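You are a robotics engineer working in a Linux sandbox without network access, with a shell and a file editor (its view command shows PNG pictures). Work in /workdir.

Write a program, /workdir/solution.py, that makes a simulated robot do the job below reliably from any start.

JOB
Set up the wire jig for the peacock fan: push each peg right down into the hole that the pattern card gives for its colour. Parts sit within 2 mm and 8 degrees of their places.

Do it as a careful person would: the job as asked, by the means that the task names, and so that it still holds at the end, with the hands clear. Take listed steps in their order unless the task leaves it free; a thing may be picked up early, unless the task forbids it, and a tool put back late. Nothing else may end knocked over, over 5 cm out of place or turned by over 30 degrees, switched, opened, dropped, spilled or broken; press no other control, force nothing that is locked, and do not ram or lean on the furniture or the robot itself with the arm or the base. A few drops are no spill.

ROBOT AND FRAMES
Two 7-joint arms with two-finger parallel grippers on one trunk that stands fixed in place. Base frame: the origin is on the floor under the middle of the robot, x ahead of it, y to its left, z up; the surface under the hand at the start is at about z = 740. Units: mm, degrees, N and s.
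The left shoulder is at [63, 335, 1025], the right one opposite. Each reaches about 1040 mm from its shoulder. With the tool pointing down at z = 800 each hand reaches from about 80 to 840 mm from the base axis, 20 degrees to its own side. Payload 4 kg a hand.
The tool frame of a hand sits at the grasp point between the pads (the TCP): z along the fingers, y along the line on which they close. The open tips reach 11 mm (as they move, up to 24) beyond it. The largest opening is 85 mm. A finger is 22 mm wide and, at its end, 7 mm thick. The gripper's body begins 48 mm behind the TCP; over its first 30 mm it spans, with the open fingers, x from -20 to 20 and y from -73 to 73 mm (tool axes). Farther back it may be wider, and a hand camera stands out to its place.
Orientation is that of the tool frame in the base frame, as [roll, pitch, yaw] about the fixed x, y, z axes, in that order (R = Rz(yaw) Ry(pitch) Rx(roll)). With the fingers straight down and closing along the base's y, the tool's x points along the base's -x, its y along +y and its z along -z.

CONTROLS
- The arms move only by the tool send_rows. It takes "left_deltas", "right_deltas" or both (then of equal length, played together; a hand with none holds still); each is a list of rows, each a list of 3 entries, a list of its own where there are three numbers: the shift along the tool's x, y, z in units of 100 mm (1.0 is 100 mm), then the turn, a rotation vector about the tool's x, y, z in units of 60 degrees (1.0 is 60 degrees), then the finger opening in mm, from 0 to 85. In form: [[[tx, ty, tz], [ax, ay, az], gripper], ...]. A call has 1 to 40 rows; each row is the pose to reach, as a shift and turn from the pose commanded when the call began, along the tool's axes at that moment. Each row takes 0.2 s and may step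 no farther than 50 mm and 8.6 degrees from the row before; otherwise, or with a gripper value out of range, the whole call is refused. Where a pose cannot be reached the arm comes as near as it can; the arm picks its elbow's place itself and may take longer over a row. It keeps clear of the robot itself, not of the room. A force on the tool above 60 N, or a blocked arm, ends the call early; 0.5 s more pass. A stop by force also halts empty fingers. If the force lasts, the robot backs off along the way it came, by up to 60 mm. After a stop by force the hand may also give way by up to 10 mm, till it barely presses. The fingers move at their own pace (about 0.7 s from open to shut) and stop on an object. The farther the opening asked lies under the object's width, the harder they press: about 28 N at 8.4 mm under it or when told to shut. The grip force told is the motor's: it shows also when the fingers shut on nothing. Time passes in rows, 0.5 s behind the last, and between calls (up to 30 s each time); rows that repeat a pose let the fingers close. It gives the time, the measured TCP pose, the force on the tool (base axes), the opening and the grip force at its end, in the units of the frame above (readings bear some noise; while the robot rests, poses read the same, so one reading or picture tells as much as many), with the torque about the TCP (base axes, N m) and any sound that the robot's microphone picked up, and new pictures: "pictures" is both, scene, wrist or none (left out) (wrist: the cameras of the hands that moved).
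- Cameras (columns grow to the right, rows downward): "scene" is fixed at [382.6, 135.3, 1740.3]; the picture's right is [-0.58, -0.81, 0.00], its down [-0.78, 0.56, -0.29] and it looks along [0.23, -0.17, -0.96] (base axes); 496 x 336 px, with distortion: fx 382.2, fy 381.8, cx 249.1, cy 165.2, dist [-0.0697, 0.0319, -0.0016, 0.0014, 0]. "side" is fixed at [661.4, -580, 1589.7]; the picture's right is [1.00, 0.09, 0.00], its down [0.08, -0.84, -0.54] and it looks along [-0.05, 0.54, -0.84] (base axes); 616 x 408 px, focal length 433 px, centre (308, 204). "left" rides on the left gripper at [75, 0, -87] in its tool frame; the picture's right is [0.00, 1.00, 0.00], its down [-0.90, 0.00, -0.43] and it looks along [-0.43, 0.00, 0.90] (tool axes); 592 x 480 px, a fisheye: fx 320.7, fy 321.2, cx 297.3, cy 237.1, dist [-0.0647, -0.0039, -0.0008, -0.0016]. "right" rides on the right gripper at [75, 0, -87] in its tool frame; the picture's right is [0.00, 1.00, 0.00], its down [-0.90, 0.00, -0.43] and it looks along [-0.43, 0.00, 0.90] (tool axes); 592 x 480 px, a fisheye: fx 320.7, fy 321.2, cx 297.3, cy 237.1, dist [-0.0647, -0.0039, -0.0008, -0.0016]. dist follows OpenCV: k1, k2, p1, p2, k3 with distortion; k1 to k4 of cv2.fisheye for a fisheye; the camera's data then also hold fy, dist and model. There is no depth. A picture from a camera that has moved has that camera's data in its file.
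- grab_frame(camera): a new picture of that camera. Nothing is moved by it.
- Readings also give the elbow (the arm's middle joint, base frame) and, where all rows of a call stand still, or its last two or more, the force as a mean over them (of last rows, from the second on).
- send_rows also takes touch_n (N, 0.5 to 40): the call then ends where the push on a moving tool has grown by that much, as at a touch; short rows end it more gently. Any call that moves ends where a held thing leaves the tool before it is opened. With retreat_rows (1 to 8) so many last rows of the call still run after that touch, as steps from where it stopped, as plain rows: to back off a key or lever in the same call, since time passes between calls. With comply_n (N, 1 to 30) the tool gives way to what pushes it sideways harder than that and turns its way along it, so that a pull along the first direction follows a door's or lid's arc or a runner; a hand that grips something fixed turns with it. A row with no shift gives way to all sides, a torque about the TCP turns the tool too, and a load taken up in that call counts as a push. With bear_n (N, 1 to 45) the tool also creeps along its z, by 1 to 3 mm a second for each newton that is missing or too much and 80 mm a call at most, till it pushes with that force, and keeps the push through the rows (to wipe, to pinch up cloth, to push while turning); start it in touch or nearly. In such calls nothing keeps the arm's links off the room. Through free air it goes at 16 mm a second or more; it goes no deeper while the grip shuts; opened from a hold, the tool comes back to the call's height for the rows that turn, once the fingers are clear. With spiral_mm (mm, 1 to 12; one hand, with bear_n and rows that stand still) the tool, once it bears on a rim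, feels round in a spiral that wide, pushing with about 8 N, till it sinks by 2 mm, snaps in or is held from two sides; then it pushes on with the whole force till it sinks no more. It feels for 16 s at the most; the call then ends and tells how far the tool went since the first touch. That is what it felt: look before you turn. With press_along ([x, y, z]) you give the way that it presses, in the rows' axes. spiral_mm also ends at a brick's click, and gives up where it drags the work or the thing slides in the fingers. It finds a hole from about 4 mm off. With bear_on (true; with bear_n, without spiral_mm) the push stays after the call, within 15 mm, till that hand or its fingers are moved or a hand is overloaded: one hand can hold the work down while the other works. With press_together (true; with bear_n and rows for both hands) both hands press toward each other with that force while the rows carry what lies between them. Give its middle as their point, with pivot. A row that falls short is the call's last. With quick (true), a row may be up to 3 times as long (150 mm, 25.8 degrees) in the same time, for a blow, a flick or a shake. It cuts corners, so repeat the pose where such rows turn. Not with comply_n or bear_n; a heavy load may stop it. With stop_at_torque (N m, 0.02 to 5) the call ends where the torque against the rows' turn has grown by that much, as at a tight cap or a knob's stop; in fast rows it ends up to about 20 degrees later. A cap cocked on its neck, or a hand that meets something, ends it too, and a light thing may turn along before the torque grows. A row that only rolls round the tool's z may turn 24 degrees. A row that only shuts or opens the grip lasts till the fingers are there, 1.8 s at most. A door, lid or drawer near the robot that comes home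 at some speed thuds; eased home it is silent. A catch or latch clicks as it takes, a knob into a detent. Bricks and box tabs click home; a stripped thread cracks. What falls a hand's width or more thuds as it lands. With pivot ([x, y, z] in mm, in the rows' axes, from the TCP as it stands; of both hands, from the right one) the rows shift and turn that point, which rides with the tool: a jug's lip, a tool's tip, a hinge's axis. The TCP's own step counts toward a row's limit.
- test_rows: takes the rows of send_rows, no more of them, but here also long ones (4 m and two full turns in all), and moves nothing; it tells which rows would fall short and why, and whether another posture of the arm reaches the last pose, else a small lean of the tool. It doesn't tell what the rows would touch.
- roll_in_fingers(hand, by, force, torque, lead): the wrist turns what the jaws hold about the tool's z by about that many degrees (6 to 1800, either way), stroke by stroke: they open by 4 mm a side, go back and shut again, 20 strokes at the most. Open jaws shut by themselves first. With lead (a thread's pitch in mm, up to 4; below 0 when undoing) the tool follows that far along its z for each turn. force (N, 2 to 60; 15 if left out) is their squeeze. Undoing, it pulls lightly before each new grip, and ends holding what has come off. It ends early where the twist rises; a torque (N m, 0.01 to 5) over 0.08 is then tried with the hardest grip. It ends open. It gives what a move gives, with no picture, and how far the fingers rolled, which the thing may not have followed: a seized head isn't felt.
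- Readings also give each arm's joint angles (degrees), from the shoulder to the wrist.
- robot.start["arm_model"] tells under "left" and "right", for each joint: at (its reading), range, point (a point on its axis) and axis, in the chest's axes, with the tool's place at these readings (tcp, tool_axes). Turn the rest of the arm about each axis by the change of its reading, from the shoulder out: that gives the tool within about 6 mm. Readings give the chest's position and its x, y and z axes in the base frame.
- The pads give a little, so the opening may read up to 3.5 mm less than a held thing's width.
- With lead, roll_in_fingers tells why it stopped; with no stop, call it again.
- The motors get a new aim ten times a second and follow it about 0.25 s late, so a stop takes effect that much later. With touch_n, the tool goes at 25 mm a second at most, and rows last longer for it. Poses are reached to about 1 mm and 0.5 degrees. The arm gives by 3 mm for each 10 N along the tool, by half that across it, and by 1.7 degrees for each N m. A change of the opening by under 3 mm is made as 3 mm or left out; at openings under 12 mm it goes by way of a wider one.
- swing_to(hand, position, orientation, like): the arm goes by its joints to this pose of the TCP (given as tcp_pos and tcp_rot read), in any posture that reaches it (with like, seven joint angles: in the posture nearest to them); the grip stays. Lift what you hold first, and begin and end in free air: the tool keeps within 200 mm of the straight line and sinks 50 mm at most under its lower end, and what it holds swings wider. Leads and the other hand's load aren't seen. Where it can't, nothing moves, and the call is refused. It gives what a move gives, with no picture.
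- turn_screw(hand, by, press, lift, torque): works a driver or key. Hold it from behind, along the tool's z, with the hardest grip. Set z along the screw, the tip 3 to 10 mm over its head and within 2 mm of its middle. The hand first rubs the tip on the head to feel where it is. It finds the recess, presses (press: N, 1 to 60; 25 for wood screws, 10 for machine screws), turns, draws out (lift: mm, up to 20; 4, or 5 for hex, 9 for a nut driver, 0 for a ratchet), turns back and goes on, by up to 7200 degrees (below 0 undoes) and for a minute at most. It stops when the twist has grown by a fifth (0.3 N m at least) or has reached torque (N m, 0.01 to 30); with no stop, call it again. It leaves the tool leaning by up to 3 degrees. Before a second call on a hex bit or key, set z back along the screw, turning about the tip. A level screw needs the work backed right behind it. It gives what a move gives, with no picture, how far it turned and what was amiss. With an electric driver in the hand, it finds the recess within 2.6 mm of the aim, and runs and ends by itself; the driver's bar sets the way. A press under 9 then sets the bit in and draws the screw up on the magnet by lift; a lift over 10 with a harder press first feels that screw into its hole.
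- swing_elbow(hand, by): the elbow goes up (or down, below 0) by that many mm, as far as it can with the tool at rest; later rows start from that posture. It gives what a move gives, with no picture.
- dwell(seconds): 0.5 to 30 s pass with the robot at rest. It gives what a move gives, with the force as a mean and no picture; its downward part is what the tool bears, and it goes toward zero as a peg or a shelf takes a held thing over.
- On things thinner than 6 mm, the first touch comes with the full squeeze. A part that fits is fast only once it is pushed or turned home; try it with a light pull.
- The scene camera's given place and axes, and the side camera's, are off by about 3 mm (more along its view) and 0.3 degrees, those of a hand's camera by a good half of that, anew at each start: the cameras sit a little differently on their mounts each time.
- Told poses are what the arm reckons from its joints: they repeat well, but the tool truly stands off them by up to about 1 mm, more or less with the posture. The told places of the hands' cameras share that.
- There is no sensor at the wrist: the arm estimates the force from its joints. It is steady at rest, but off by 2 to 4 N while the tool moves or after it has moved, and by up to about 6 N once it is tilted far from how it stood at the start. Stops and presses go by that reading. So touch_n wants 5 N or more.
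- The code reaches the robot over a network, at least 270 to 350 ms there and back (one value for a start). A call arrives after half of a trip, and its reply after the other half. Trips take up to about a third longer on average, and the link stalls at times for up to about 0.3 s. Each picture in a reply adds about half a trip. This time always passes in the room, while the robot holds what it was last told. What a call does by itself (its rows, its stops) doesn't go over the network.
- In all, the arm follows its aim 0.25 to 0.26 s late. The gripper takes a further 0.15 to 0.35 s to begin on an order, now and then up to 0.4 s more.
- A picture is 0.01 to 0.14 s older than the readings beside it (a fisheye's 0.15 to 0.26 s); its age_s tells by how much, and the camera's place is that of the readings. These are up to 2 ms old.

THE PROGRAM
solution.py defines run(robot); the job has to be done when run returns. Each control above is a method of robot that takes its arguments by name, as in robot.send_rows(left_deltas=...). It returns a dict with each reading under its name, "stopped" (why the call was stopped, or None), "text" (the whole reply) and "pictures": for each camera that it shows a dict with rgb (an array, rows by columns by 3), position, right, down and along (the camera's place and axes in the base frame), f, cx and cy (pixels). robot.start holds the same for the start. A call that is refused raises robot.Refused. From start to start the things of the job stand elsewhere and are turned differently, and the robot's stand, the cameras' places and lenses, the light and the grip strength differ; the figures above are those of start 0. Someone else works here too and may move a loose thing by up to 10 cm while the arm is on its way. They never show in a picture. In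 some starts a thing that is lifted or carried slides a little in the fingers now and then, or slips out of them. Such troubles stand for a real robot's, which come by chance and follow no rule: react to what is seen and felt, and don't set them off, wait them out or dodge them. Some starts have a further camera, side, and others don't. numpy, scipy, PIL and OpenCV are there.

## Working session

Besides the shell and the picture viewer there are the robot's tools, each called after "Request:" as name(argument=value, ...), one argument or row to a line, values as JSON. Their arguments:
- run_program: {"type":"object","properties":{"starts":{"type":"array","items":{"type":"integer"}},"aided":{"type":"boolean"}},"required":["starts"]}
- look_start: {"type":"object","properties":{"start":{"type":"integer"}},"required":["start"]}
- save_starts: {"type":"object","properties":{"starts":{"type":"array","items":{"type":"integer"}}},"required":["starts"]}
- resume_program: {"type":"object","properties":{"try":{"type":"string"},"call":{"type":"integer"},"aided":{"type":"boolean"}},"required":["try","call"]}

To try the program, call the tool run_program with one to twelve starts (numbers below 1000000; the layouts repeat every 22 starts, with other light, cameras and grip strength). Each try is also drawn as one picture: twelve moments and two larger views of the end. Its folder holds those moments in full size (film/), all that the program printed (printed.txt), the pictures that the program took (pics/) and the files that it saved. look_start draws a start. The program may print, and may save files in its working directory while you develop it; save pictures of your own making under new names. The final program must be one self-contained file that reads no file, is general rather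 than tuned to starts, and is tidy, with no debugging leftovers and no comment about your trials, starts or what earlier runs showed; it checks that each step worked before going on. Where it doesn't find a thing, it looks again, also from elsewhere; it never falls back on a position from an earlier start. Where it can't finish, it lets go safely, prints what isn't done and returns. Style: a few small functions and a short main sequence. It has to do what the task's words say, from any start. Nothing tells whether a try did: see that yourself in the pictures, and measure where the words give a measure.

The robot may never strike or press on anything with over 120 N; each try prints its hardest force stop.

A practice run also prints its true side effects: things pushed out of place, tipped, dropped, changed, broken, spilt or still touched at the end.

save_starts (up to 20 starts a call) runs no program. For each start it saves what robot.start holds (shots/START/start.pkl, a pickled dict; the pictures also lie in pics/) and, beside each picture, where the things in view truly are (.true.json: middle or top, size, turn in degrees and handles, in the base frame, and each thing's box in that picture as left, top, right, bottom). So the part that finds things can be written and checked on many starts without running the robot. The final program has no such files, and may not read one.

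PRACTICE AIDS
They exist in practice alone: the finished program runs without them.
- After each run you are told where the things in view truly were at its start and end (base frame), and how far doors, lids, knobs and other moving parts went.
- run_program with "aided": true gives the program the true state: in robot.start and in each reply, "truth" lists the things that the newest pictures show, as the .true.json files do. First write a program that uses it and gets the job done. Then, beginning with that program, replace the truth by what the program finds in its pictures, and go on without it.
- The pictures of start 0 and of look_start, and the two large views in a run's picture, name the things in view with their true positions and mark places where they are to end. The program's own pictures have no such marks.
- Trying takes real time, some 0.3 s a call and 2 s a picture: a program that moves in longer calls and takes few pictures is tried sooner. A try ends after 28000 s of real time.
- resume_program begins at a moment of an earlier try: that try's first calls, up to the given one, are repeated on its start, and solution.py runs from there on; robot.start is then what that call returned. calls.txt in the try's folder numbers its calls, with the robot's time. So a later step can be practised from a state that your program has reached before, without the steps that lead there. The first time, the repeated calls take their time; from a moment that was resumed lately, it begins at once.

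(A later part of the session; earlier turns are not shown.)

```bash
cd /workdir && ls && ls dev src runs | head -100 && wc -l src/*.py && cat dev/build.sh && cat src/a_head.py src/b_vision.py
```

```text
dev
pics
runs
shots
solution.py
src
start0
tmp
dev:
build.sh
card.py
col.py
col2.py
col3.py
data.py
geo.py
handgeo.py
kin.py
logm.py
mont.py
sol.py
survey.py
t_cal.py
t_card0.py
t_j.py
t_j2.py
t_peg.py
t_pnp.py
truth.py
vis.py
x0.py
zoom.py

runs:
003_start2
004_start0
005_start0
006_start0
007_start1
007_start10
007_start11
007_start12
007_start2
007_start3
007_start4
007_start5
007_start6
007_start7
007_start8
007_start9

src:
a_head.py
b_vision.py
c_room.py
d_arm.py
e_plan.py
f_steps.py
   68 src/a_head.py
  377 src/b_vision.py
   91 src/c_room.py
  160 src/d_arm.py
  141 src/e_plan.py
  232 src/f_steps.py
 1069 total
#!/bin/sh
cd /workdir && cat src/[a-y]_*.py > dev/sol.py
"""Sets up the wire jig: reads the pattern card and pushes each peg into its hole.

Upright pegs go straight to the jig. A peg that lies, or stands on its head, is first laid on a free
part of the table, taken there with the hand leaning one way and set with it leaning the other way.
"""
from dataclasses import dataclass
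from functools import lru_cache
from itertools import combinations, islice, product

import cv2
import numpy as np
from numpy.linalg import norm
from scipy.optimize import least_squares
from scipy.spatial import cKDTree
from scipy.spatial.transform import Rotation

# Sizes of the parts in mm. Places on a level are complex numbers, x + iy.
TABLE, JIG_TOP, BLOCK_TOP, CLUTTER_TOP = 740.0, 754.0, 756.0, 820.0
RADIUS = {"blue": 15.0, "teal": 11.0, "purple": 8.5, "gold": 7.0}
HALF_BODY, PIN, CHAMFER = 11.0, 10.0, 0.7
GRID = np.array([complex(column - 4, row - 3) for row in range(7) for column in range(9)])
JIG_PITCH, JIG_HALF = 22.0, 116 + 94j
JIG_HOLES, JIG_BAR = JIG_PITCH * GRID, np.linspace(-100, 100, 21) - 86j
JIG_RIM = np.append(np.linspace(-108, 108, 10) + 88j, np.add.outer((-108, 108), np.linspace(-75j, 75j, 8)))
BLOCK_PITCH, BLOCK_HALF = 53.5, 80 + 82j
BLOCK_HOLES = np.array([complex(52 * i, 55 * j) for i in (-1, 0, 1) for j in (-1, 0, 1)])
CARD_DOTS, CARD_MIDDLE, CARD_HALF = 28.6 * GRID + 112j, 48 + 85j, 210 + 97j
CARD_BAR_LENGTH, CARD_BAR_Z, CARD_SLOPE = 284.0, 767.0, np.radians(60)

# The hand in its tool frame, and the room that it is given.
OPEN, TIP, WRIST, CAMERA = 85.0, 24.0, 309.5, np.array([75.0, 0, -87])
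HOME_JOINTS, ARM_ROOM, HOVER = [0, 20, 0, 100, 0, 60, 0], 530, 55
# From roomy to tight: spare opening, margin beside the hand, gap under it, cost.
FITS = ((12, 5, 2.0, 0), (10, 3, 1.5, 1), (7, 2, 1.5, 2.5), (6, 1, 1.0, 5))
SURVEY, ROUNDS = ((420, 380), (640, 380), (640, 120), (440, 140)), 4
UP = np.array([0.0, 0.0, 1.0])


class Trouble(Exception):
    """A step did not work."""


def flat(points):
    return points[..., 0] + 1j * points[..., 1]


def at_level(places, z):
    return np.stack(np.broadcast_arrays(np.real(places), np.imag(places), z), -1)


def unit(vectors):
    return vectors / norm(vectors, axis=-1, keepdims=True)


def heading(degrees):
    return np.exp(1j * np.radians(degrees))


def wrapped(degrees):
    return (degrees + 180) % 360 - 180


def frames(axes, up=UP):
    """Axes whose z lies along the given ones and whose y is level."""
    level = unit(np.cross(up + (1e-6, 0, 0), axes))
    return np.stack([np.cross(level, axes), level, axes], -1)


# ---------------------------------------------------------------- pictures

@dataclass
class Blob:
    """A patch of one colour: the ray to its middle and the planes that touch its outline."""
    colour: str
    view: "View"
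    ray: np.ndarray
    normals: np.ndarray
    size: float

    @property
    def eye(self):
        return self.view.eye

    def shows(self, point, within=4.5):
        """Whether this may be a peg at the point, by its direction and its size."""
        way, radius = point - self.eye, RADIUS[self.colour]
        size = self.size * (way @ self.ray)
        return norm(np.cross(way, self.ray)) < within and 0.75 * radius < size < np.hypot(radius, HALF_BODY) + 1.5


class View:
    """A picture of a hand's fisheye camera; mount is the error of the camera's told place."""

    def __init__(self, picture, mount):
        left, _, right = np.linalg.svd(np.array([picture[k] for k in ("right", "down", "along")]).T)
        self.told = np.array(picture["position"], float), left @ right
        self.focal = np.array([picture["f"], picture["fy"]])
        self.centre = np.array([picture["cx"], picture["cy"]])
        self.bend = np.append(picture["dist"][::-1], 1.0)
        self.rgb = cv2.GaussianBlur(picture["rgb"].astype(np.float32), (0, 0), 0.7)
        self.correct(mount)
        self.scores = colour_scores(self.rgb)
        self.dots = dark_dots(self.rgb)

    def correct(self, mount):
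        eye, axes = self.told
        self.eye = eye + axes @ mount[:3]
        self.axes = axes @ Rotation.from_rotvec(mount[3:], degrees=True).as_matrix()

    def pixels(self, points):
        local = (points - self.eye) @ self.axes
        aside = norm(local[..., :2], axis=-1, keepdims=True) + 1e-9
        angle = np.minimum(np.arctan2(aside, local[..., 2:]), 1.5)
        return local[..., :2] / aside * angle * np.polyval(self.bend, angle**2) * self.focal + self.centre

    def rays(self, pixels):
        offset = (pixels - self.centre) / self.focal
        angle = bent = norm(offset, axis=-1, keepdims=True) + 1e-9
        for _ in range(10):
            angle = bent / np.polyval(self.bend, np.minimum(angle, 1.5)**2)
        return np.concatenate([offset / bent * np.sin(angle), np.cos(angle)], -1) @ self.axes.T

    def on_level(self, pixels, z):
        rays = self.rays(pixels)
        return flat(self.eye + rays * (z - self.eye[2]) / np.minimum(rays[..., 2:], -0.05))

    def sample(self, image, points):
        """The image's values where the points show; 0 outside the picture."""
        where = self.pixels(points).astype(np.float32).reshape(-1, points.shape[-2], 2)
        values = cv2.remap(image.astype(np.float32), where, None, cv2.INTER_LINEAR)
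        return values.reshape(points.shape[:-1] + image.shape[2:])

    def clear(self, pixels):
        """Whether the pixels are in the picture and not behind the open fingers."""
        offset = (pixels - self.centre) / self.focal
        aside, down = abs(offset[..., 0]), offset[..., 1]
        inside = (pixels > 2).all(-1) & (pixels[..., 0] < self.rgb.shape[1] - 2) & (np.hypot(aside, down) < 0.95)
        return inside & ((down < 0.13) | (down < 0.55) & (aside < 0.29))

    def holes(self, z):
        """The pixels of those dark dots that have the size of a hole on the level z."""
        pixels, extent = self.dots
        reach = norm(at_level(self.on_level(pixels, z), z) - self.eye, axis=1)
        return pixels[(reach < 450) & ((extent - 1.5) * reach / self.focal[0] < 6.5)]

    def blobs(self, colours=RADIUS):
        found = []
        for colour in colours:
            score = self.scores[colour]
            count, labels, boxes, _ = cv2.connectedComponentsWithStats((score > 0).astype(np.uint8), connectivity=4)
            for label, (x, y, width, height, area) in enumerate(boxes[1:], 1):
                if area < 20 or not self.clear(np.array([(x, y), (x + width, y + height), (x, y + height)])).all():
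                    continue
                window = np.s_[y - 2:y + height + 2, x - 2:x + width + 2]
                own = np.where(labels[window] == label, score[window], -np.abs(score[window]))
                inside = cv2.findNonZero((cv2.resize(own, None, fx=4, fy=4) > 0).astype(np.uint8))
                if inside is not None:
                    found.append(self.outline(colour, (cv2.convexHull(inside)[:, 0] + 0.5) / 4 + (x - 2.5, y - 2.5)))
        return found

    def outline(self, colour, hull):
        rays = self.rays(hull)
        middle = unit(rays.mean(0))
        turns = heading(np.arange(0, 360, 11.25))
        across = unit(np.cross(middle, self.axes[:, 0]))
        outward = np.outer(turns.real, across) + np.outer(turns.imag, np.cross(middle, across))
        reach = (outward @ rays.T / (rays @ middle)).max(1)
        ray = unit(middle + 2 * reach @ outward / len(reach))
        return Blob(colour, self, ray, unit(outward - np.outer(reach, middle)), reach.mean())


def disc(radius):
    return cv2.getStructuringElement(cv2.MORPH_ELLIPSE, (2 * radius + 1, 2 * radius + 1))


def colour_scores(rgb):
    """For each colour an image that is positive where it shows; the wood gives the white balance."""
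    logs = np.log(rgb + 6)
    red, yellow = logs[..., 0] - logs[..., 1], logs[..., 1] - logs[..., 2]
    wood = (red > 0.2) & (yellow > 0.3) & (rgb[..., 0] > 60)
    if wood.mean() > 0.05:
        red, yellow = red - np.median(red[wood]) + 0.33, yellow - np.median(yellow[wood]) + 0.5
    green, light = yellow - 1.5 * red, rgb.max(-1)

    def near(mask, radius):
        return cv2.dilate((mask & (light > 30)).astype(np.float32), disc(radius)) - 0.5

    def rising(image, least):
        return image - np.maximum(least, 0.35 * cv2.dilate(image, disc(2)))

    bar = (red > 0.5) & (yellow > 0.03) & (light > 100)
    limits = {
        "gold": [near((green > 0.3) & (yellow > 0.65) & (red > 0), 4), rising(green, 0.2), yellow - 0.5, red],
        "teal": [near((red < -0.3) & (yellow > -0.15), 6), rising(green, 0.17), 0.25 - red, 0.55 - yellow],
        "blue": [near((yellow < -0.3) & (red < 0.1), 8), np.clip((100 - light) / 100, -0.1, 0.3) - yellow, 0.3 - red],
        "purple": [near((yellow < -0.2) & (red > 0.3), 6), rising(-green, 0.25), -near(bar, 2)],
        "red": [red - 0.5, yellow, 0.33 - yellow],
        "wood": [red - 0.17, 0.6 - red, yellow - 0.3],
    }
    return {name: np.min(parts, axis=0) for name, parts in limits.items()}


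def dark_dots(rgb):
    """Middles and extents, in pixels, of the dark spots on a light ground."""
    light = rgb.max(-1)
    ground = cv2.morphologyEx(light, cv2.MORPH_CLOSE, disc(9))
    depth = np.where(ground > 45, 0.7 - light / (ground + 1), 0)
    count, labels, boxes, _ = cv2.connectedComponentsWithStats((depth > 0).astype(np.uint8))
    rows, columns = np.nonzero(labels)
    weights = np.minimum(depth[rows, columns], 0.25)
    total, x, y = (np.bincount(labels[rows, columns], weights * v, count)[1:] for v in (1, columns, rows))
    keep = total > 0.1
    return np.stack([x / total, y / total], 1)[keep], boxes[1:, 2:4].max(1)[keep]


# ---------------------------------------------------------------- the boards

@dataclass
class Board:
    """The jig or a block on the table."""
    centre: complex
    turn: complex

    def place(self, local):
        return self.centre + self.turn * local

    def local(self, places):
        return (places - self.centre) / self.turn

    def covers(self, places, half):
        local = self.local(places)
        return (abs(local.real) < half.real) & (abs(local.imag) < half.imag)

    def matches(self, other):
        return other is not None and abs(self.centre - other.centre) + 80 * abs(self.turn - other.turn) < 8

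    def pairs(self, places, holes, within):
        """Which of the places lie at a hole, and those holes."""
        gaps = abs(self.local(places)[:, None] - holes)
        near = gaps.min(1) < within
        return near, holes[gaps.argmin(1)[near]]

    def fitted(self, places, holes):
        board = self
        for within in (3.5, 2.5, 1.8):
            near, own = board.pairs(places, holes, within)
            if len(set(own)) > 2:
                turn = np.vdot(own - own.mean(), places[near])
                board = Board(places[near].mean() - turn / abs(turn) * own.mean(), turn / abs(turn))
        return board


def board_guesses(places, holes, pitch):
    """The ways to lay a board's holes on many of the places, with the number of holes that are met."""
    steps = (places[:, None] - places).ravel()
    steps = steps[abs(abs(steps) - pitch) < 3][:1500]
    if len(steps) < 8:
        return []
    quarters = (steps / abs(steps))**4
    alike = abs(quarters[:, None] - quarters) < 0.3
    first = np.exp(1j * np.angle(quarters[alike[alike.sum(1).argmax()]].sum()) / 4)
    guesses = []
    for turn in first * 1j**np.arange(4):
        centres = (places[:, None] - turn * holes).ravel()
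        points = at_level(centres, 0)
        votes = cKDTree(points).query_ball_point(points, 3, return_length=True)
        for _ in range(25):
            board = Board(centres[votes.argmax()], turn).fitted(places, holes)
            guesses.append((len(set(board.pairs(places, holes, 2.5)[1])), board))
            votes[abs(centres - centres[votes.argmax()]) < 10] = 0
    return guesses


def find_jig(views, known=None):
    """The jig, told by its holes, its red bar and its rim, or None. A tie goes to its known place."""
    places = np.concatenate([view.on_level(view.holes(JIG_TOP), JIG_TOP) for view in views])
    rated = []
    for met, board in board_guesses(places, JIG_HOLES, JIG_PITCH):
        bar, rim = (at_level(board.place(line), JIG_TOP) for line in (JIG_BAR, JIG_RIM))
        red = np.any([view.sample(view.scores["red"], bar) > 0 for view in views], 0).sum()
        bare = np.any([view.sample(view.scores["wood"], rim) > 0 for view in views], 0).sum()
        rated.append((met + red - bare + 3 * board.matches(known), met, board))
    rated.sort(key=lambda entry: -entry[0])
    if not rated or rated[0][1] < 16:
        return None
    score, _, best = rated[0]
    rivals = [s for s, _, other in rated if not other.matches(best)]
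    return best if score >= max(rivals, default=0) + 3 else None


def find_blocks(views, pegs, jig):
    """The blocks, told by their holes and the pegs that stand in them."""
    places = [view.on_level(view.holes(BLOCK_TOP), BLOCK_TOP) for view in views]
    places = np.concatenate(places + [[flat(peg.centre) for peg in pegs if peg.stands_on(BLOCK_TOP)]])
    places = places[~jig.covers(places, JIG_HALF + 15 + 15j)]
    blocks = []
    for side in (places[places.imag > jig.centre.imag], places[places.imag < jig.centre.imag]):
        met, board = max(board_guesses(side, BLOCK_HOLES, BLOCK_PITCH), key=lambda guess: guess[0], default=(0, None))
        if met >= 7:
            blocks.append(board)
    return blocks


def mount_error(views, jig):
    """The error of a camera's told place and axes, from views of the jig with the hand rolled."""
    matches = []
    for view in views:
        pixels = view.holes(JIG_TOP)
        places = view.on_level(pixels, JIG_TOP)
        near, holes = jig.fitted(places, JIG_HOLES).pairs(places, JIG_HOLES, 2.5)
        matches.append((view, pixels[near], holes))

    def misfit(guess):
        mount, wobbles = guess[:6], guess[9:].reshape(-1, 6)
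        board = Board(jig.centre + complex(*guess[6:8]), jig.turn * heading(guess[8]))
        errors = [mount / (2, 2, 3, 0.3, 0.3, 0.3), (wobbles / (0.3, 0.3, 0.3, 0.05, 0.05, 0.05)).ravel()]
        for (view, pixels, holes), wobble in zip(matches, wobbles):
            view.correct(mount + wobble)
            errors.append((view.pixels(at_level(board.place(holes), JIG_TOP)) - pixels).ravel() / 0.3)
        return np.concatenate(errors)

    return least_squares(misfit, np.zeros(9 + 6 * len(views)), loss="soft_l1").x[:6]


def read_pattern(view):
    """The card's place (at the middle of its red bar) and {hole: colour}, if every hole on it can be read."""
    count, labels = cv2.connectedComponents((view.scores["red"] > 0).astype(np.uint8))
    for label in range(1, count):
        places = view.on_level(np.argwhere(labels == label)[:, ::-1], CARD_BAR_Z)
        turn = np.exp(0.5j * np.angle(np.sum((places - places.mean())**2)))
        turn *= np.copysign(1, ((places.mean() - flat(view.eye)) / turn).imag)
        along = ((places - places.mean()) / turn).real
        if abs(np.ptp(along) - CARD_BAR_LENGTH) > 15:
            continue
        card = Board(places.mean() + turn * (along.min() + along.max()) / 2, turn)
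        points = at_level(card.place(CARD_DOTS.real + 1j * CARD_DOTS.imag * np.cos(CARD_SLOPE)),
                          CARD_BAR_Z + CARD_DOTS.imag * np.sin(CARD_SLOPE))
        shown = {colour: view.sample(view.scores[colour], points) > 0 for colour in RADIUS}
        dotted = cKDTree(view.dots[0]).query(view.pixels(points))[0] < 4
        if (dotted | np.any(list(shown.values()), 0)).all():
            return card, {int(hole): colour for colour in RADIUS for hole in np.flatnonzero(shown[colour])}
    return None


# ---------------------------------------------------------------- the pegs

@dataclass(eq=False)
class Peg:
    """centre is the middle of the body; axis points from there to the pin."""
    colour: str
    centre: np.ndarray
    axis: np.ndarray

    @property
    def radius(self):
        return RADIUS[self.colour]

    def stands_on(self, z):
        return self.axis[2] < -0.99 and abs(self.centre[2] - HALF_BODY - z) < 4

    def parts(self):
        """Points on the rims of the body and of the pin."""
        ring = at_level(heading(np.arange(0, 360, 30)), 0) @ frames(self.axis).T
        return [self.centre + np.concatenate([radius * ring + end * self.axis for end in (-HALF_BODY, length)])
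                for radius, length in ((self.radius, HALF_BODY), (2, HALF_BODY + PIN))]


def fit_body(blobs, axes, z=None):
    """The cylinder along one of the axes that best touches the blobs' outlines: misfit, centre and axis."""
    normals = np.concatenate([blob.normals for blob in blobs])
    along = np.abs(axes @ normals.T)
    across = np.sqrt(np.maximum(1 - along**2, 0))
    wanted = np.concatenate([blob.normals @ blob.eye for blob in blobs]) - (
        HALF_BODY * along + RADIUS[blobs[0].colour] * across - CHAMFER * along * across)
    model = np.column_stack([normals, np.ones(len(normals))])  # the last unknown is the outline's blur
    prior = np.array([1e-9, 1e-9, 1e-9 if z is None else 1e3, 4])
    weights = np.ones_like(wanted)
    for _ in range(6):
        system = np.einsum("an,ni,nj->aij", weights, model, model, optimize=True) + np.diag(prior)
        answer = np.linalg.solve(system, ((weights * wanted) @ model + prior * (0, 0, z or 0, 0))[..., None])[..., 0]
        weights = 1 / (1 + ((answer @ model.T - wanted) / 0.8)**2)
    misfit = -np.log(weights).mean(1)
    return misfit.min(), answer[misfit.argmin(), :3], axes[misfit.argmin()]


def pin_contrast(blobs, centre, axis):
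    """How plainly a pin stands out at that end of the body."""
    contrast = []
    for blob in blobs:
        line = centre + np.outer(HALF_BODY + np.arange(2, 9), axis)
        aside = 4.5 * unit(np.cross(axis, blob.ray) + 1e-6)
        pin, *flanks = np.log(blob.view.sample(blob.view.rgb, np.array([line, line + aside, line - aside])) + 6)
        contrast.append(np.min([np.ptp(pin - f, axis=1) + 0.3 * abs(pin - f).mean(1) for f in flanks], 0).mean())
    return min(np.mean(contrast), 0.4)


def fit_peg(blobs):
    """The peg that the blobs show, upright, on its head, lying or leaning, and its misfit."""
    level = at_level(heading(np.arange(180)), 0)
    leaning = unit(np.concatenate([level[::6] * way + rise * UP for way in (1, -1) for rise in (0.35, 0.7, 1.3, 2.5)]))
    standing, lying = fit_body(blobs, UP[None]), fit_body(blobs, level)
    crosswise = fit_body(blobs, level[abs(level @ lying[2]) < 0.5])
    options = [(standing[0] - 0.2, standing[0], standing[1], -UP)]
    for (misfit, centre, axis), doubt in ((standing, 0), (lying, 0), (crosswise, 0), (fit_body(blobs, leaning), 0.2)):
        for way in (axis, -axis):
            options.append((misfit + doubt - pin_contrast(blobs, centre, way), misfit, centre, way))
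    _, misfit, centre, axis = min(options, key=lambda option: option[0])
    return misfit, Peg(blobs[0].colour, centre, axis)


def crossing(blobs):
    """The point nearest to the blobs' rays."""
    across = [np.eye(3) - np.outer(blob.ray, blob.ray) for blob in blobs]
    return np.linalg.solve(sum(across), sum(a @ blob.eye for a, blob in zip(across, blobs)))


def find_pegs(views):
    """The pegs that two or more of the views agree on."""
    blobs = [blob for view in views for blob in view.blobs()]
    groups = set()
    for first, second in combinations(blobs, 2):
        if first.colour == second.colour and first.ray @ second.ray < 0.99:
            point = crossing([first, second])
            if TABLE < point[2] < TABLE + 45 and first.shows(point) and second.shows(point):
                groups.add(tuple(i for i, b in enumerate(blobs) if b.colour == first.colour and b.shows(point)))
    pegs, used = [], set()
    for group in sorted(groups, key=lambda group: (-len(group), group)):
        if not used & set(group):
            misfit, peg = fit_peg([blobs[i] for i in group])
            if misfit < 1.0 and all(norm(peg.centre - other.centre) > 12 for other in pegs):
                peg.misfit=misfit; peg.n=len(group)
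                pegs.append(peg)
                used |= set(group)
    return pegs


def find_again(view, peg):
    """The peg's exact place by one more view, or None where it is no longer there."""
    blobs = [blob for blob in view.blobs([peg.colour]) if blob.shows(peg.centre, 6)]
    if len(blobs) != 1:
        return None
    misfit, centre, _ = fit_body(blobs, peg.axis[None], peg.centre[2])
    return Peg(peg.colour, centre, peg.axis) if misfit < 1.0 else None
```

```bash
cd /workdir && cat src/c_room.py src/d_arm.py
```

```text
# ---------------------------------------------------------------- the room

class Room:
    """What is known of the table."""
    CORNER, SHAPE, CELL = 250 - 700j, (1400, 800), 5

    def __init__(self, card, pattern):
        self.card, self.pattern = card, pattern
        self.jig, self.blocks, self.pegs, self.filled = None, [], [], set()
        rows, columns = np.indices(self.SHAPE)
        self.places = self.CORNER + columns + 1j * rows
        slope = CARD_BAR_Z + 8 + card.local(self.places).imag * np.tan(CARD_SLOPE)
        self.card_heights = np.where(self.under_card(self.places), np.maximum(slope, JIG_TOP), TABLE)
        self.clutter = np.zeros(self.SHAPE, bool)

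    def under_card(self, places, margin=0):
        return self.card.covers(places - self.card.turn * CARD_MIDDLE, CARD_HALF + margin * (1 + 1j))

    def cells(self, places):
        offset = places - self.CORNER + (0.5 + 0.5j)
        return (np.clip(offset.imag.astype(int), 0, self.SHAPE[0] - 1),
                np.clip(offset.real.astype(int), 0, self.SHAPE[1] - 1))

    def note_clutter(self, views):
        """Marks the broad patches of the table that show no bare wood and are neither jig nor card."""
        places = self.places[2::self.CELL, 2::self.CELL]
        points = at_level(places, TABLE + 5)
        seen = np.array([view.clear(view.pixels(points)) for view in views])
        bare = seen & np.array([view.sample(view.scores["wood"], points) > 0 for view in views])
        covered = seen.any(0) & ~bare.any(0) & ~self.jig.covers(places, JIG_HALF + 8 + 8j) & ~self.under_card(places, 20)
        covered = cv2.dilate(cv2.morphologyEx(covered.astype(np.uint8), cv2.MORPH_OPEN, disc(4)), disc(1))
        self.clutter = np.kron(covered, np.ones((self.CELL, self.CELL))) > 0

    def pegs_in(self, views):
        """The pegs that the views show, without the card's discs and patches on other things."""
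        pegs = [peg for peg in find_pegs(views) if not self.under_card(flat(peg.centre))]
        return [peg for peg in pegs if peg.centre[2] < BLOCK_TOP or not self.clutter[self.cells(flat(peg.centre))]]

    def boards(self):
        return [(self.jig, JIG_HALF, JIG_TOP)] * bool(self.jig) + [(b, BLOCK_HALF, BLOCK_TOP) for b in self.blocks]

    def settled(self, peg):
        """The peg at the height at which it must rest there."""
        surface = max([top for board, half, top in self.boards() if board.covers(flat(peg.centre), half)], default=TABLE)
        rests = {0: [peg.radius], 1: [HALF_BODY], -1: [HALF_BODY + PIN] + [HALF_BODY] * (surface > TABLE)}
        for z in rests.get(peg.axis[2], []):
            if abs(surface + z - peg.centre[2]) < 5:
                return Peg(peg.colour, at_level(flat(peg.centre), surface + z), peg.axis)
        return peg

    def seat(self, hole):
        """The peg as it shall stand in that hole."""
        return Peg(self.pattern[hole], at_level(self.jig.place(JIG_HOLES[hole]), JIG_TOP + HALF_BODY), -UP)

    def is_seated(self, peg, hole):
        seat = self.seat(hole)
        return peg.colour == seat.colour and peg.stands_on(JIG_TOP) and abs(flat(peg.centre - seat.centre)) < 5

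    def note_pegs(self, pegs):
        """Takes the pegs in, as set or as loose, in place of those known there."""
        for peg in pegs:
            holes = {hole for hole in self.pattern if self.is_seated(peg, hole)}
            self.pegs = [known for known in self.pegs if norm(known.centre - peg.centre) > 13]
            self.filled |= holes
            if not holes:
                self.pegs.append(self.settled(peg))

    def note_blocks(self, blocks):
        self.blocks = [old for old in self.blocks if all(abs(old.centre - new.centre) > 150 for new in blocks)] + blocks

    def open_holes(self, colour=None):
        return [hole for hole in self.pattern if hole not in self.filled and colour in (None, self.pattern[hole])]

    def relief(self, without=None):
        """For each of the FITS a map of the height of everything but that peg, widened by its margin."""
        heights = np.maximum(self.card_heights, np.where(self.clutter, CLUTTER_TOP, TABLE)).astype(np.float32)
        shapes = [at_level(board.place(np.array([half, -half.conjugate(), -half, half.conjugate()])), top)
                  for board, half, top in self.boards()]
        for peg in self.pegs + [self.seat(hole) for hole in self.filled]:
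            shapes += peg.parts() if peg is not without else []
        for points in shapes:
            layer = np.zeros(self.SHAPE, np.uint8)
            cv2.fillConvexPoly(layer, cv2.convexHull(np.stack(self.cells(flat(points))[::-1], 1).astype(np.int32)), 1)
            heights[layer > 0] = np.maximum(heights[layer > 0], points[:, 2].max())
        return [cv2.dilate(heights, disc(margin)) for _, margin, _, _ in FITS]

    def headroom(self, heights, points):
        """How far the points stay above the map."""
        return (points[:, 2] - heights[self.cells(flat(points))]).min()


# ---------------------------------------------------------------- the arms

@dataclass
class Pose:
    position: np.ndarray
    axes: np.ndarray

    def raised(self, by):
        return Pose(self.position + by * UP, self.axes)

    def carry(self, peg):
        """A peg given in the tool's frame, in the base frame."""
        return Peg(peg.colour, self.position + self.axes @ peg.centre, self.axes @ peg.axis)

    def relative(self, peg):
        """A peg given in the base frame, in the tool's frame."""
        return Peg(peg.colour, (peg.centre - self.position) @ self.axes, peg.axis @ self.axes)


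def tool_axes(yaw, lean, roll=0.0):
    """The tool's axes; its camera stands out toward yaw, and its fingers point that way by lean."""
    return Rotation.from_euler("xyz", [180 + roll, -lean, yaw], degrees=True).as_matrix()


def box_points(low, high, step):
    counts = np.ceil(np.subtract(high, low) / step).astype(int) + 1
    points = np.array(list(product(*map(np.linspace, low, high, counts))))
    return points[((points == low) | (points == high)).any(1)]


@lru_cache
def hand_points(opening):
    """Points on the hand's outside, in the tool's frame."""
    inner = opening / 2
    half = np.concatenate([box_points((-11, inner, 16), (11, inner + 7, TIP), 4),
                           box_points((-11, inner, -17), (11, inner + 13, 17), 6),
                           box_points((-18, 0, -48), (18, inner + 32, -17), 11),
                           box_points((-22, 0, -80), (22, 73, -48), 13),
                           box_points((-57, 0, -125), (40, 44, -81), 15),
                           box_points((64, 0, -120), (100, 16, -85), 12),
                           box_points((-48, 0, -200), (72, 48, -125), 25)])
    return np.concatenate([half, half * (1, -1, 1)])


class Arm:
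    def __init__(self, robot, name):
        self.robot, self.name, self.side = robot, name, 1 if name == "left" else -1
        model, chest = robot.start["arm_model"][name], np.array(robot.start["chest axes"]).T
        self.zero, self.limits = np.array(model["at"]), np.array(model["range"])
        self.joint_points = np.array(robot.start["chest position"]) + np.array(model["point"]) @ chest.T
        self.joint_axes = np.array(model["axis"]) @ chest.T
        self.zero_pose = Pose(robot.start["chest position"] + chest @ model["tcp"], chest @ np.array(model["tool_axes"]).T)
        self.shoulder = self.joint_points[1]
        self.home = Pose(np.array([430, self.side * 335, 950.0]), tool_axes(0, 0))
        self.mount, self.opening, self.held = np.zeros(6), OPEN, None
        self.note(robot.start)

    def note(self, reply, aim=None):
        """Takes the readings. Rows count from the commanded pose, which is kept track of in aim."""
        self.joints, self.width = np.array(reply[f"{self.name}_joint angles"]), reply[f"{self.name}_grip_width"]
        axes = Rotation.from_euler("xyz", reply[f"{self.name}_tcp_rot"], degrees=True).as_matrix()
        self.aim = self.pose = Pose(np.array(reply[f"{self.name}_tcp_pos"], float), axes)
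        if aim:
            turn = Rotation.from_matrix(axes.T @ aim.axes).as_rotvec(degrees=True)
            self.aim = Pose(self.pose.position + 0.7 * np.clip(aim.position - self.pose.position, -1.5, 1.5),
                            axes @ Rotation.from_rotvec(0.7 * np.clip(turn, -0.6, 0.6), degrees=True).as_matrix())

    def bearing(self, points):
        return np.angle(flat(points - self.shoulder), deg=True)

    def is_twisted(self):
        return abs(self.joints[2]) > 45 or abs(self.joints[4]) > 70

    def angles(self, pose):
        """Yaw, lean and roll, the yaw within half a turn of the way the arm points."""
        roll, pitch, yaw = Rotation.from_matrix(pose.axes).as_euler("xyz", degrees=True)
        bearing = self.bearing(pose.position)
        return np.array([bearing + wrapped(yaw - bearing), -pitch, wrapped(roll - 180)])

    def steps(self, start, goal, stride):
        first, last = self.angles(start), self.angles(goal)
        count = int(max(norm(goal.position - start.position) / stride, norm(last - first) / 6.4)) + 1
        return [Pose(start.position + share * (goal.position - start.position), tool_axes(*(first + share * (last - first))))
                for share in np.arange(1, count + 1) / count]

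    def links(self, joints):
        """The tool's pose and each joint's point and axis at these angles."""
        turns = Rotation.from_rotvec(self.joint_axes * (joints - self.zero)[:, None], degrees=True).as_matrix()
        turn, shift, points, axes = np.eye(3), np.zeros(3), [], []
        for own, point, axis in zip(turns, self.joint_points, self.joint_axes):
            points.append(turn @ point + shift)
            axes.append(turn @ axis)
            turn, shift = turn @ own, shift + turn @ (point - own @ point)
        return Pose(turn @ self.zero_pose.position + shift, turn @ self.zero_pose.axes), np.array(points), np.array(axes)

    def foresee(self, poses, joints=None):
        """The joint angles after rows through the poses; None if a joint runs out or the elbow swings wide."""
        joints = self.joints if joints is None else joints
        for goal in poses:
            for step in self.steps(self.links(joints)[0], goal, 40) + [goal]:
                pose, points, axes = self.links(joints)
                jacobian = np.vstack([np.cross(axes, pose.position - points).T, 300 * axes.T])
                error = np.append(step.position - pose.position, 300 * Rotation.from_matrix(step.axes @ pose.axes.T).as_rotvec())
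                joints = joints + np.degrees(jacobian.T @ np.linalg.solve(jacobian @ jacobian.T + np.eye(6), error))
                within = (joints > self.limits[:, 0] + 3) & (joints < self.limits[:, 1] - 3)
                if not within.all() or abs(points[:, 1]).max() > ARM_ROOM or points[3, 2] < self.shoulder[2] - 20:
                    return None
            if norm(error) > 10:
                return None
        return joints

    def rows(self, poses, **options):
        rows = [[((pose.position - self.aim.position) @ self.aim.axes / 100).tolist(),
                 (Rotation.from_matrix(self.aim.axes.T @ pose.axes).as_rotvec(degrees=True) / 60).tolist(),
                 self.opening] for pose in poses]
        reply = self.robot.send_rows(**{f"{self.name}_deltas": rows}, **options)
        self.note(reply, None if reply["stopped"] or "bear_n" in options else poses[-1])
        return reply["stopped"]

    def feel(self, goal, stride, touch=None):
        """Goes straight toward the goal; tells whether something stopped the hand on the way."""
        poses = self.steps(self.aim, goal, stride)
        options = {"touch_n": touch} if touch else {}
        return any(self.rows(poses[first:first + 40], **options) for first in range(0, len(poses), 40))

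    def move(self, goal, stride=45, touch=None):
        stopped = self.feel(goal, stride, touch)
        if self.held and not self.holds():
            raise Trouble("the peg slipped out")
        if stopped or norm(goal.position - self.pose.position) > 6:
            raise Trouble(f"the {self.name} hand did not get where it was sent")

    def grip(self, opening):
        if opening != self.opening:
            self.opening = float(opening)
            self.rows([self.aim] * 3)

    def press(self, force, **options):
        """Bears straight down on what is under the held peg."""
        return self.rows([self.aim] * 4, bear_n=force, press_along=(-UP @ self.aim.axes).tolist(), **options)

    def holds(self):
        return self.held is not None and self.width > self.opening + 3

    def go_home(self):
        """Swings to the resting pose with the elbow up."""
        self.note(self.robot.swing_to(hand=self.name, position=self.home.position.tolist(), orientation=[180, 0, 0],
                                      like=HOME_JOINTS))

    def look(self):
        return View(self.robot.grab_frame(camera=self.name)["pictures"][self.name], self.mount)

    def viewpoint(self, eye, lean=None, yaw=None):
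        """The pose that puts the camera at eye; without a lean, it looks about straight down."""
        yaw = self.bearing(eye) if yaw is None else yaw
        lean = np.clip((abs(flat(eye - self.shoulder)) - 330) / 6, 0, 25) if lean is None else lean
        axes = tool_axes(yaw, lean)
        return Pose(eye - axes @ CAMERA, axes)
```

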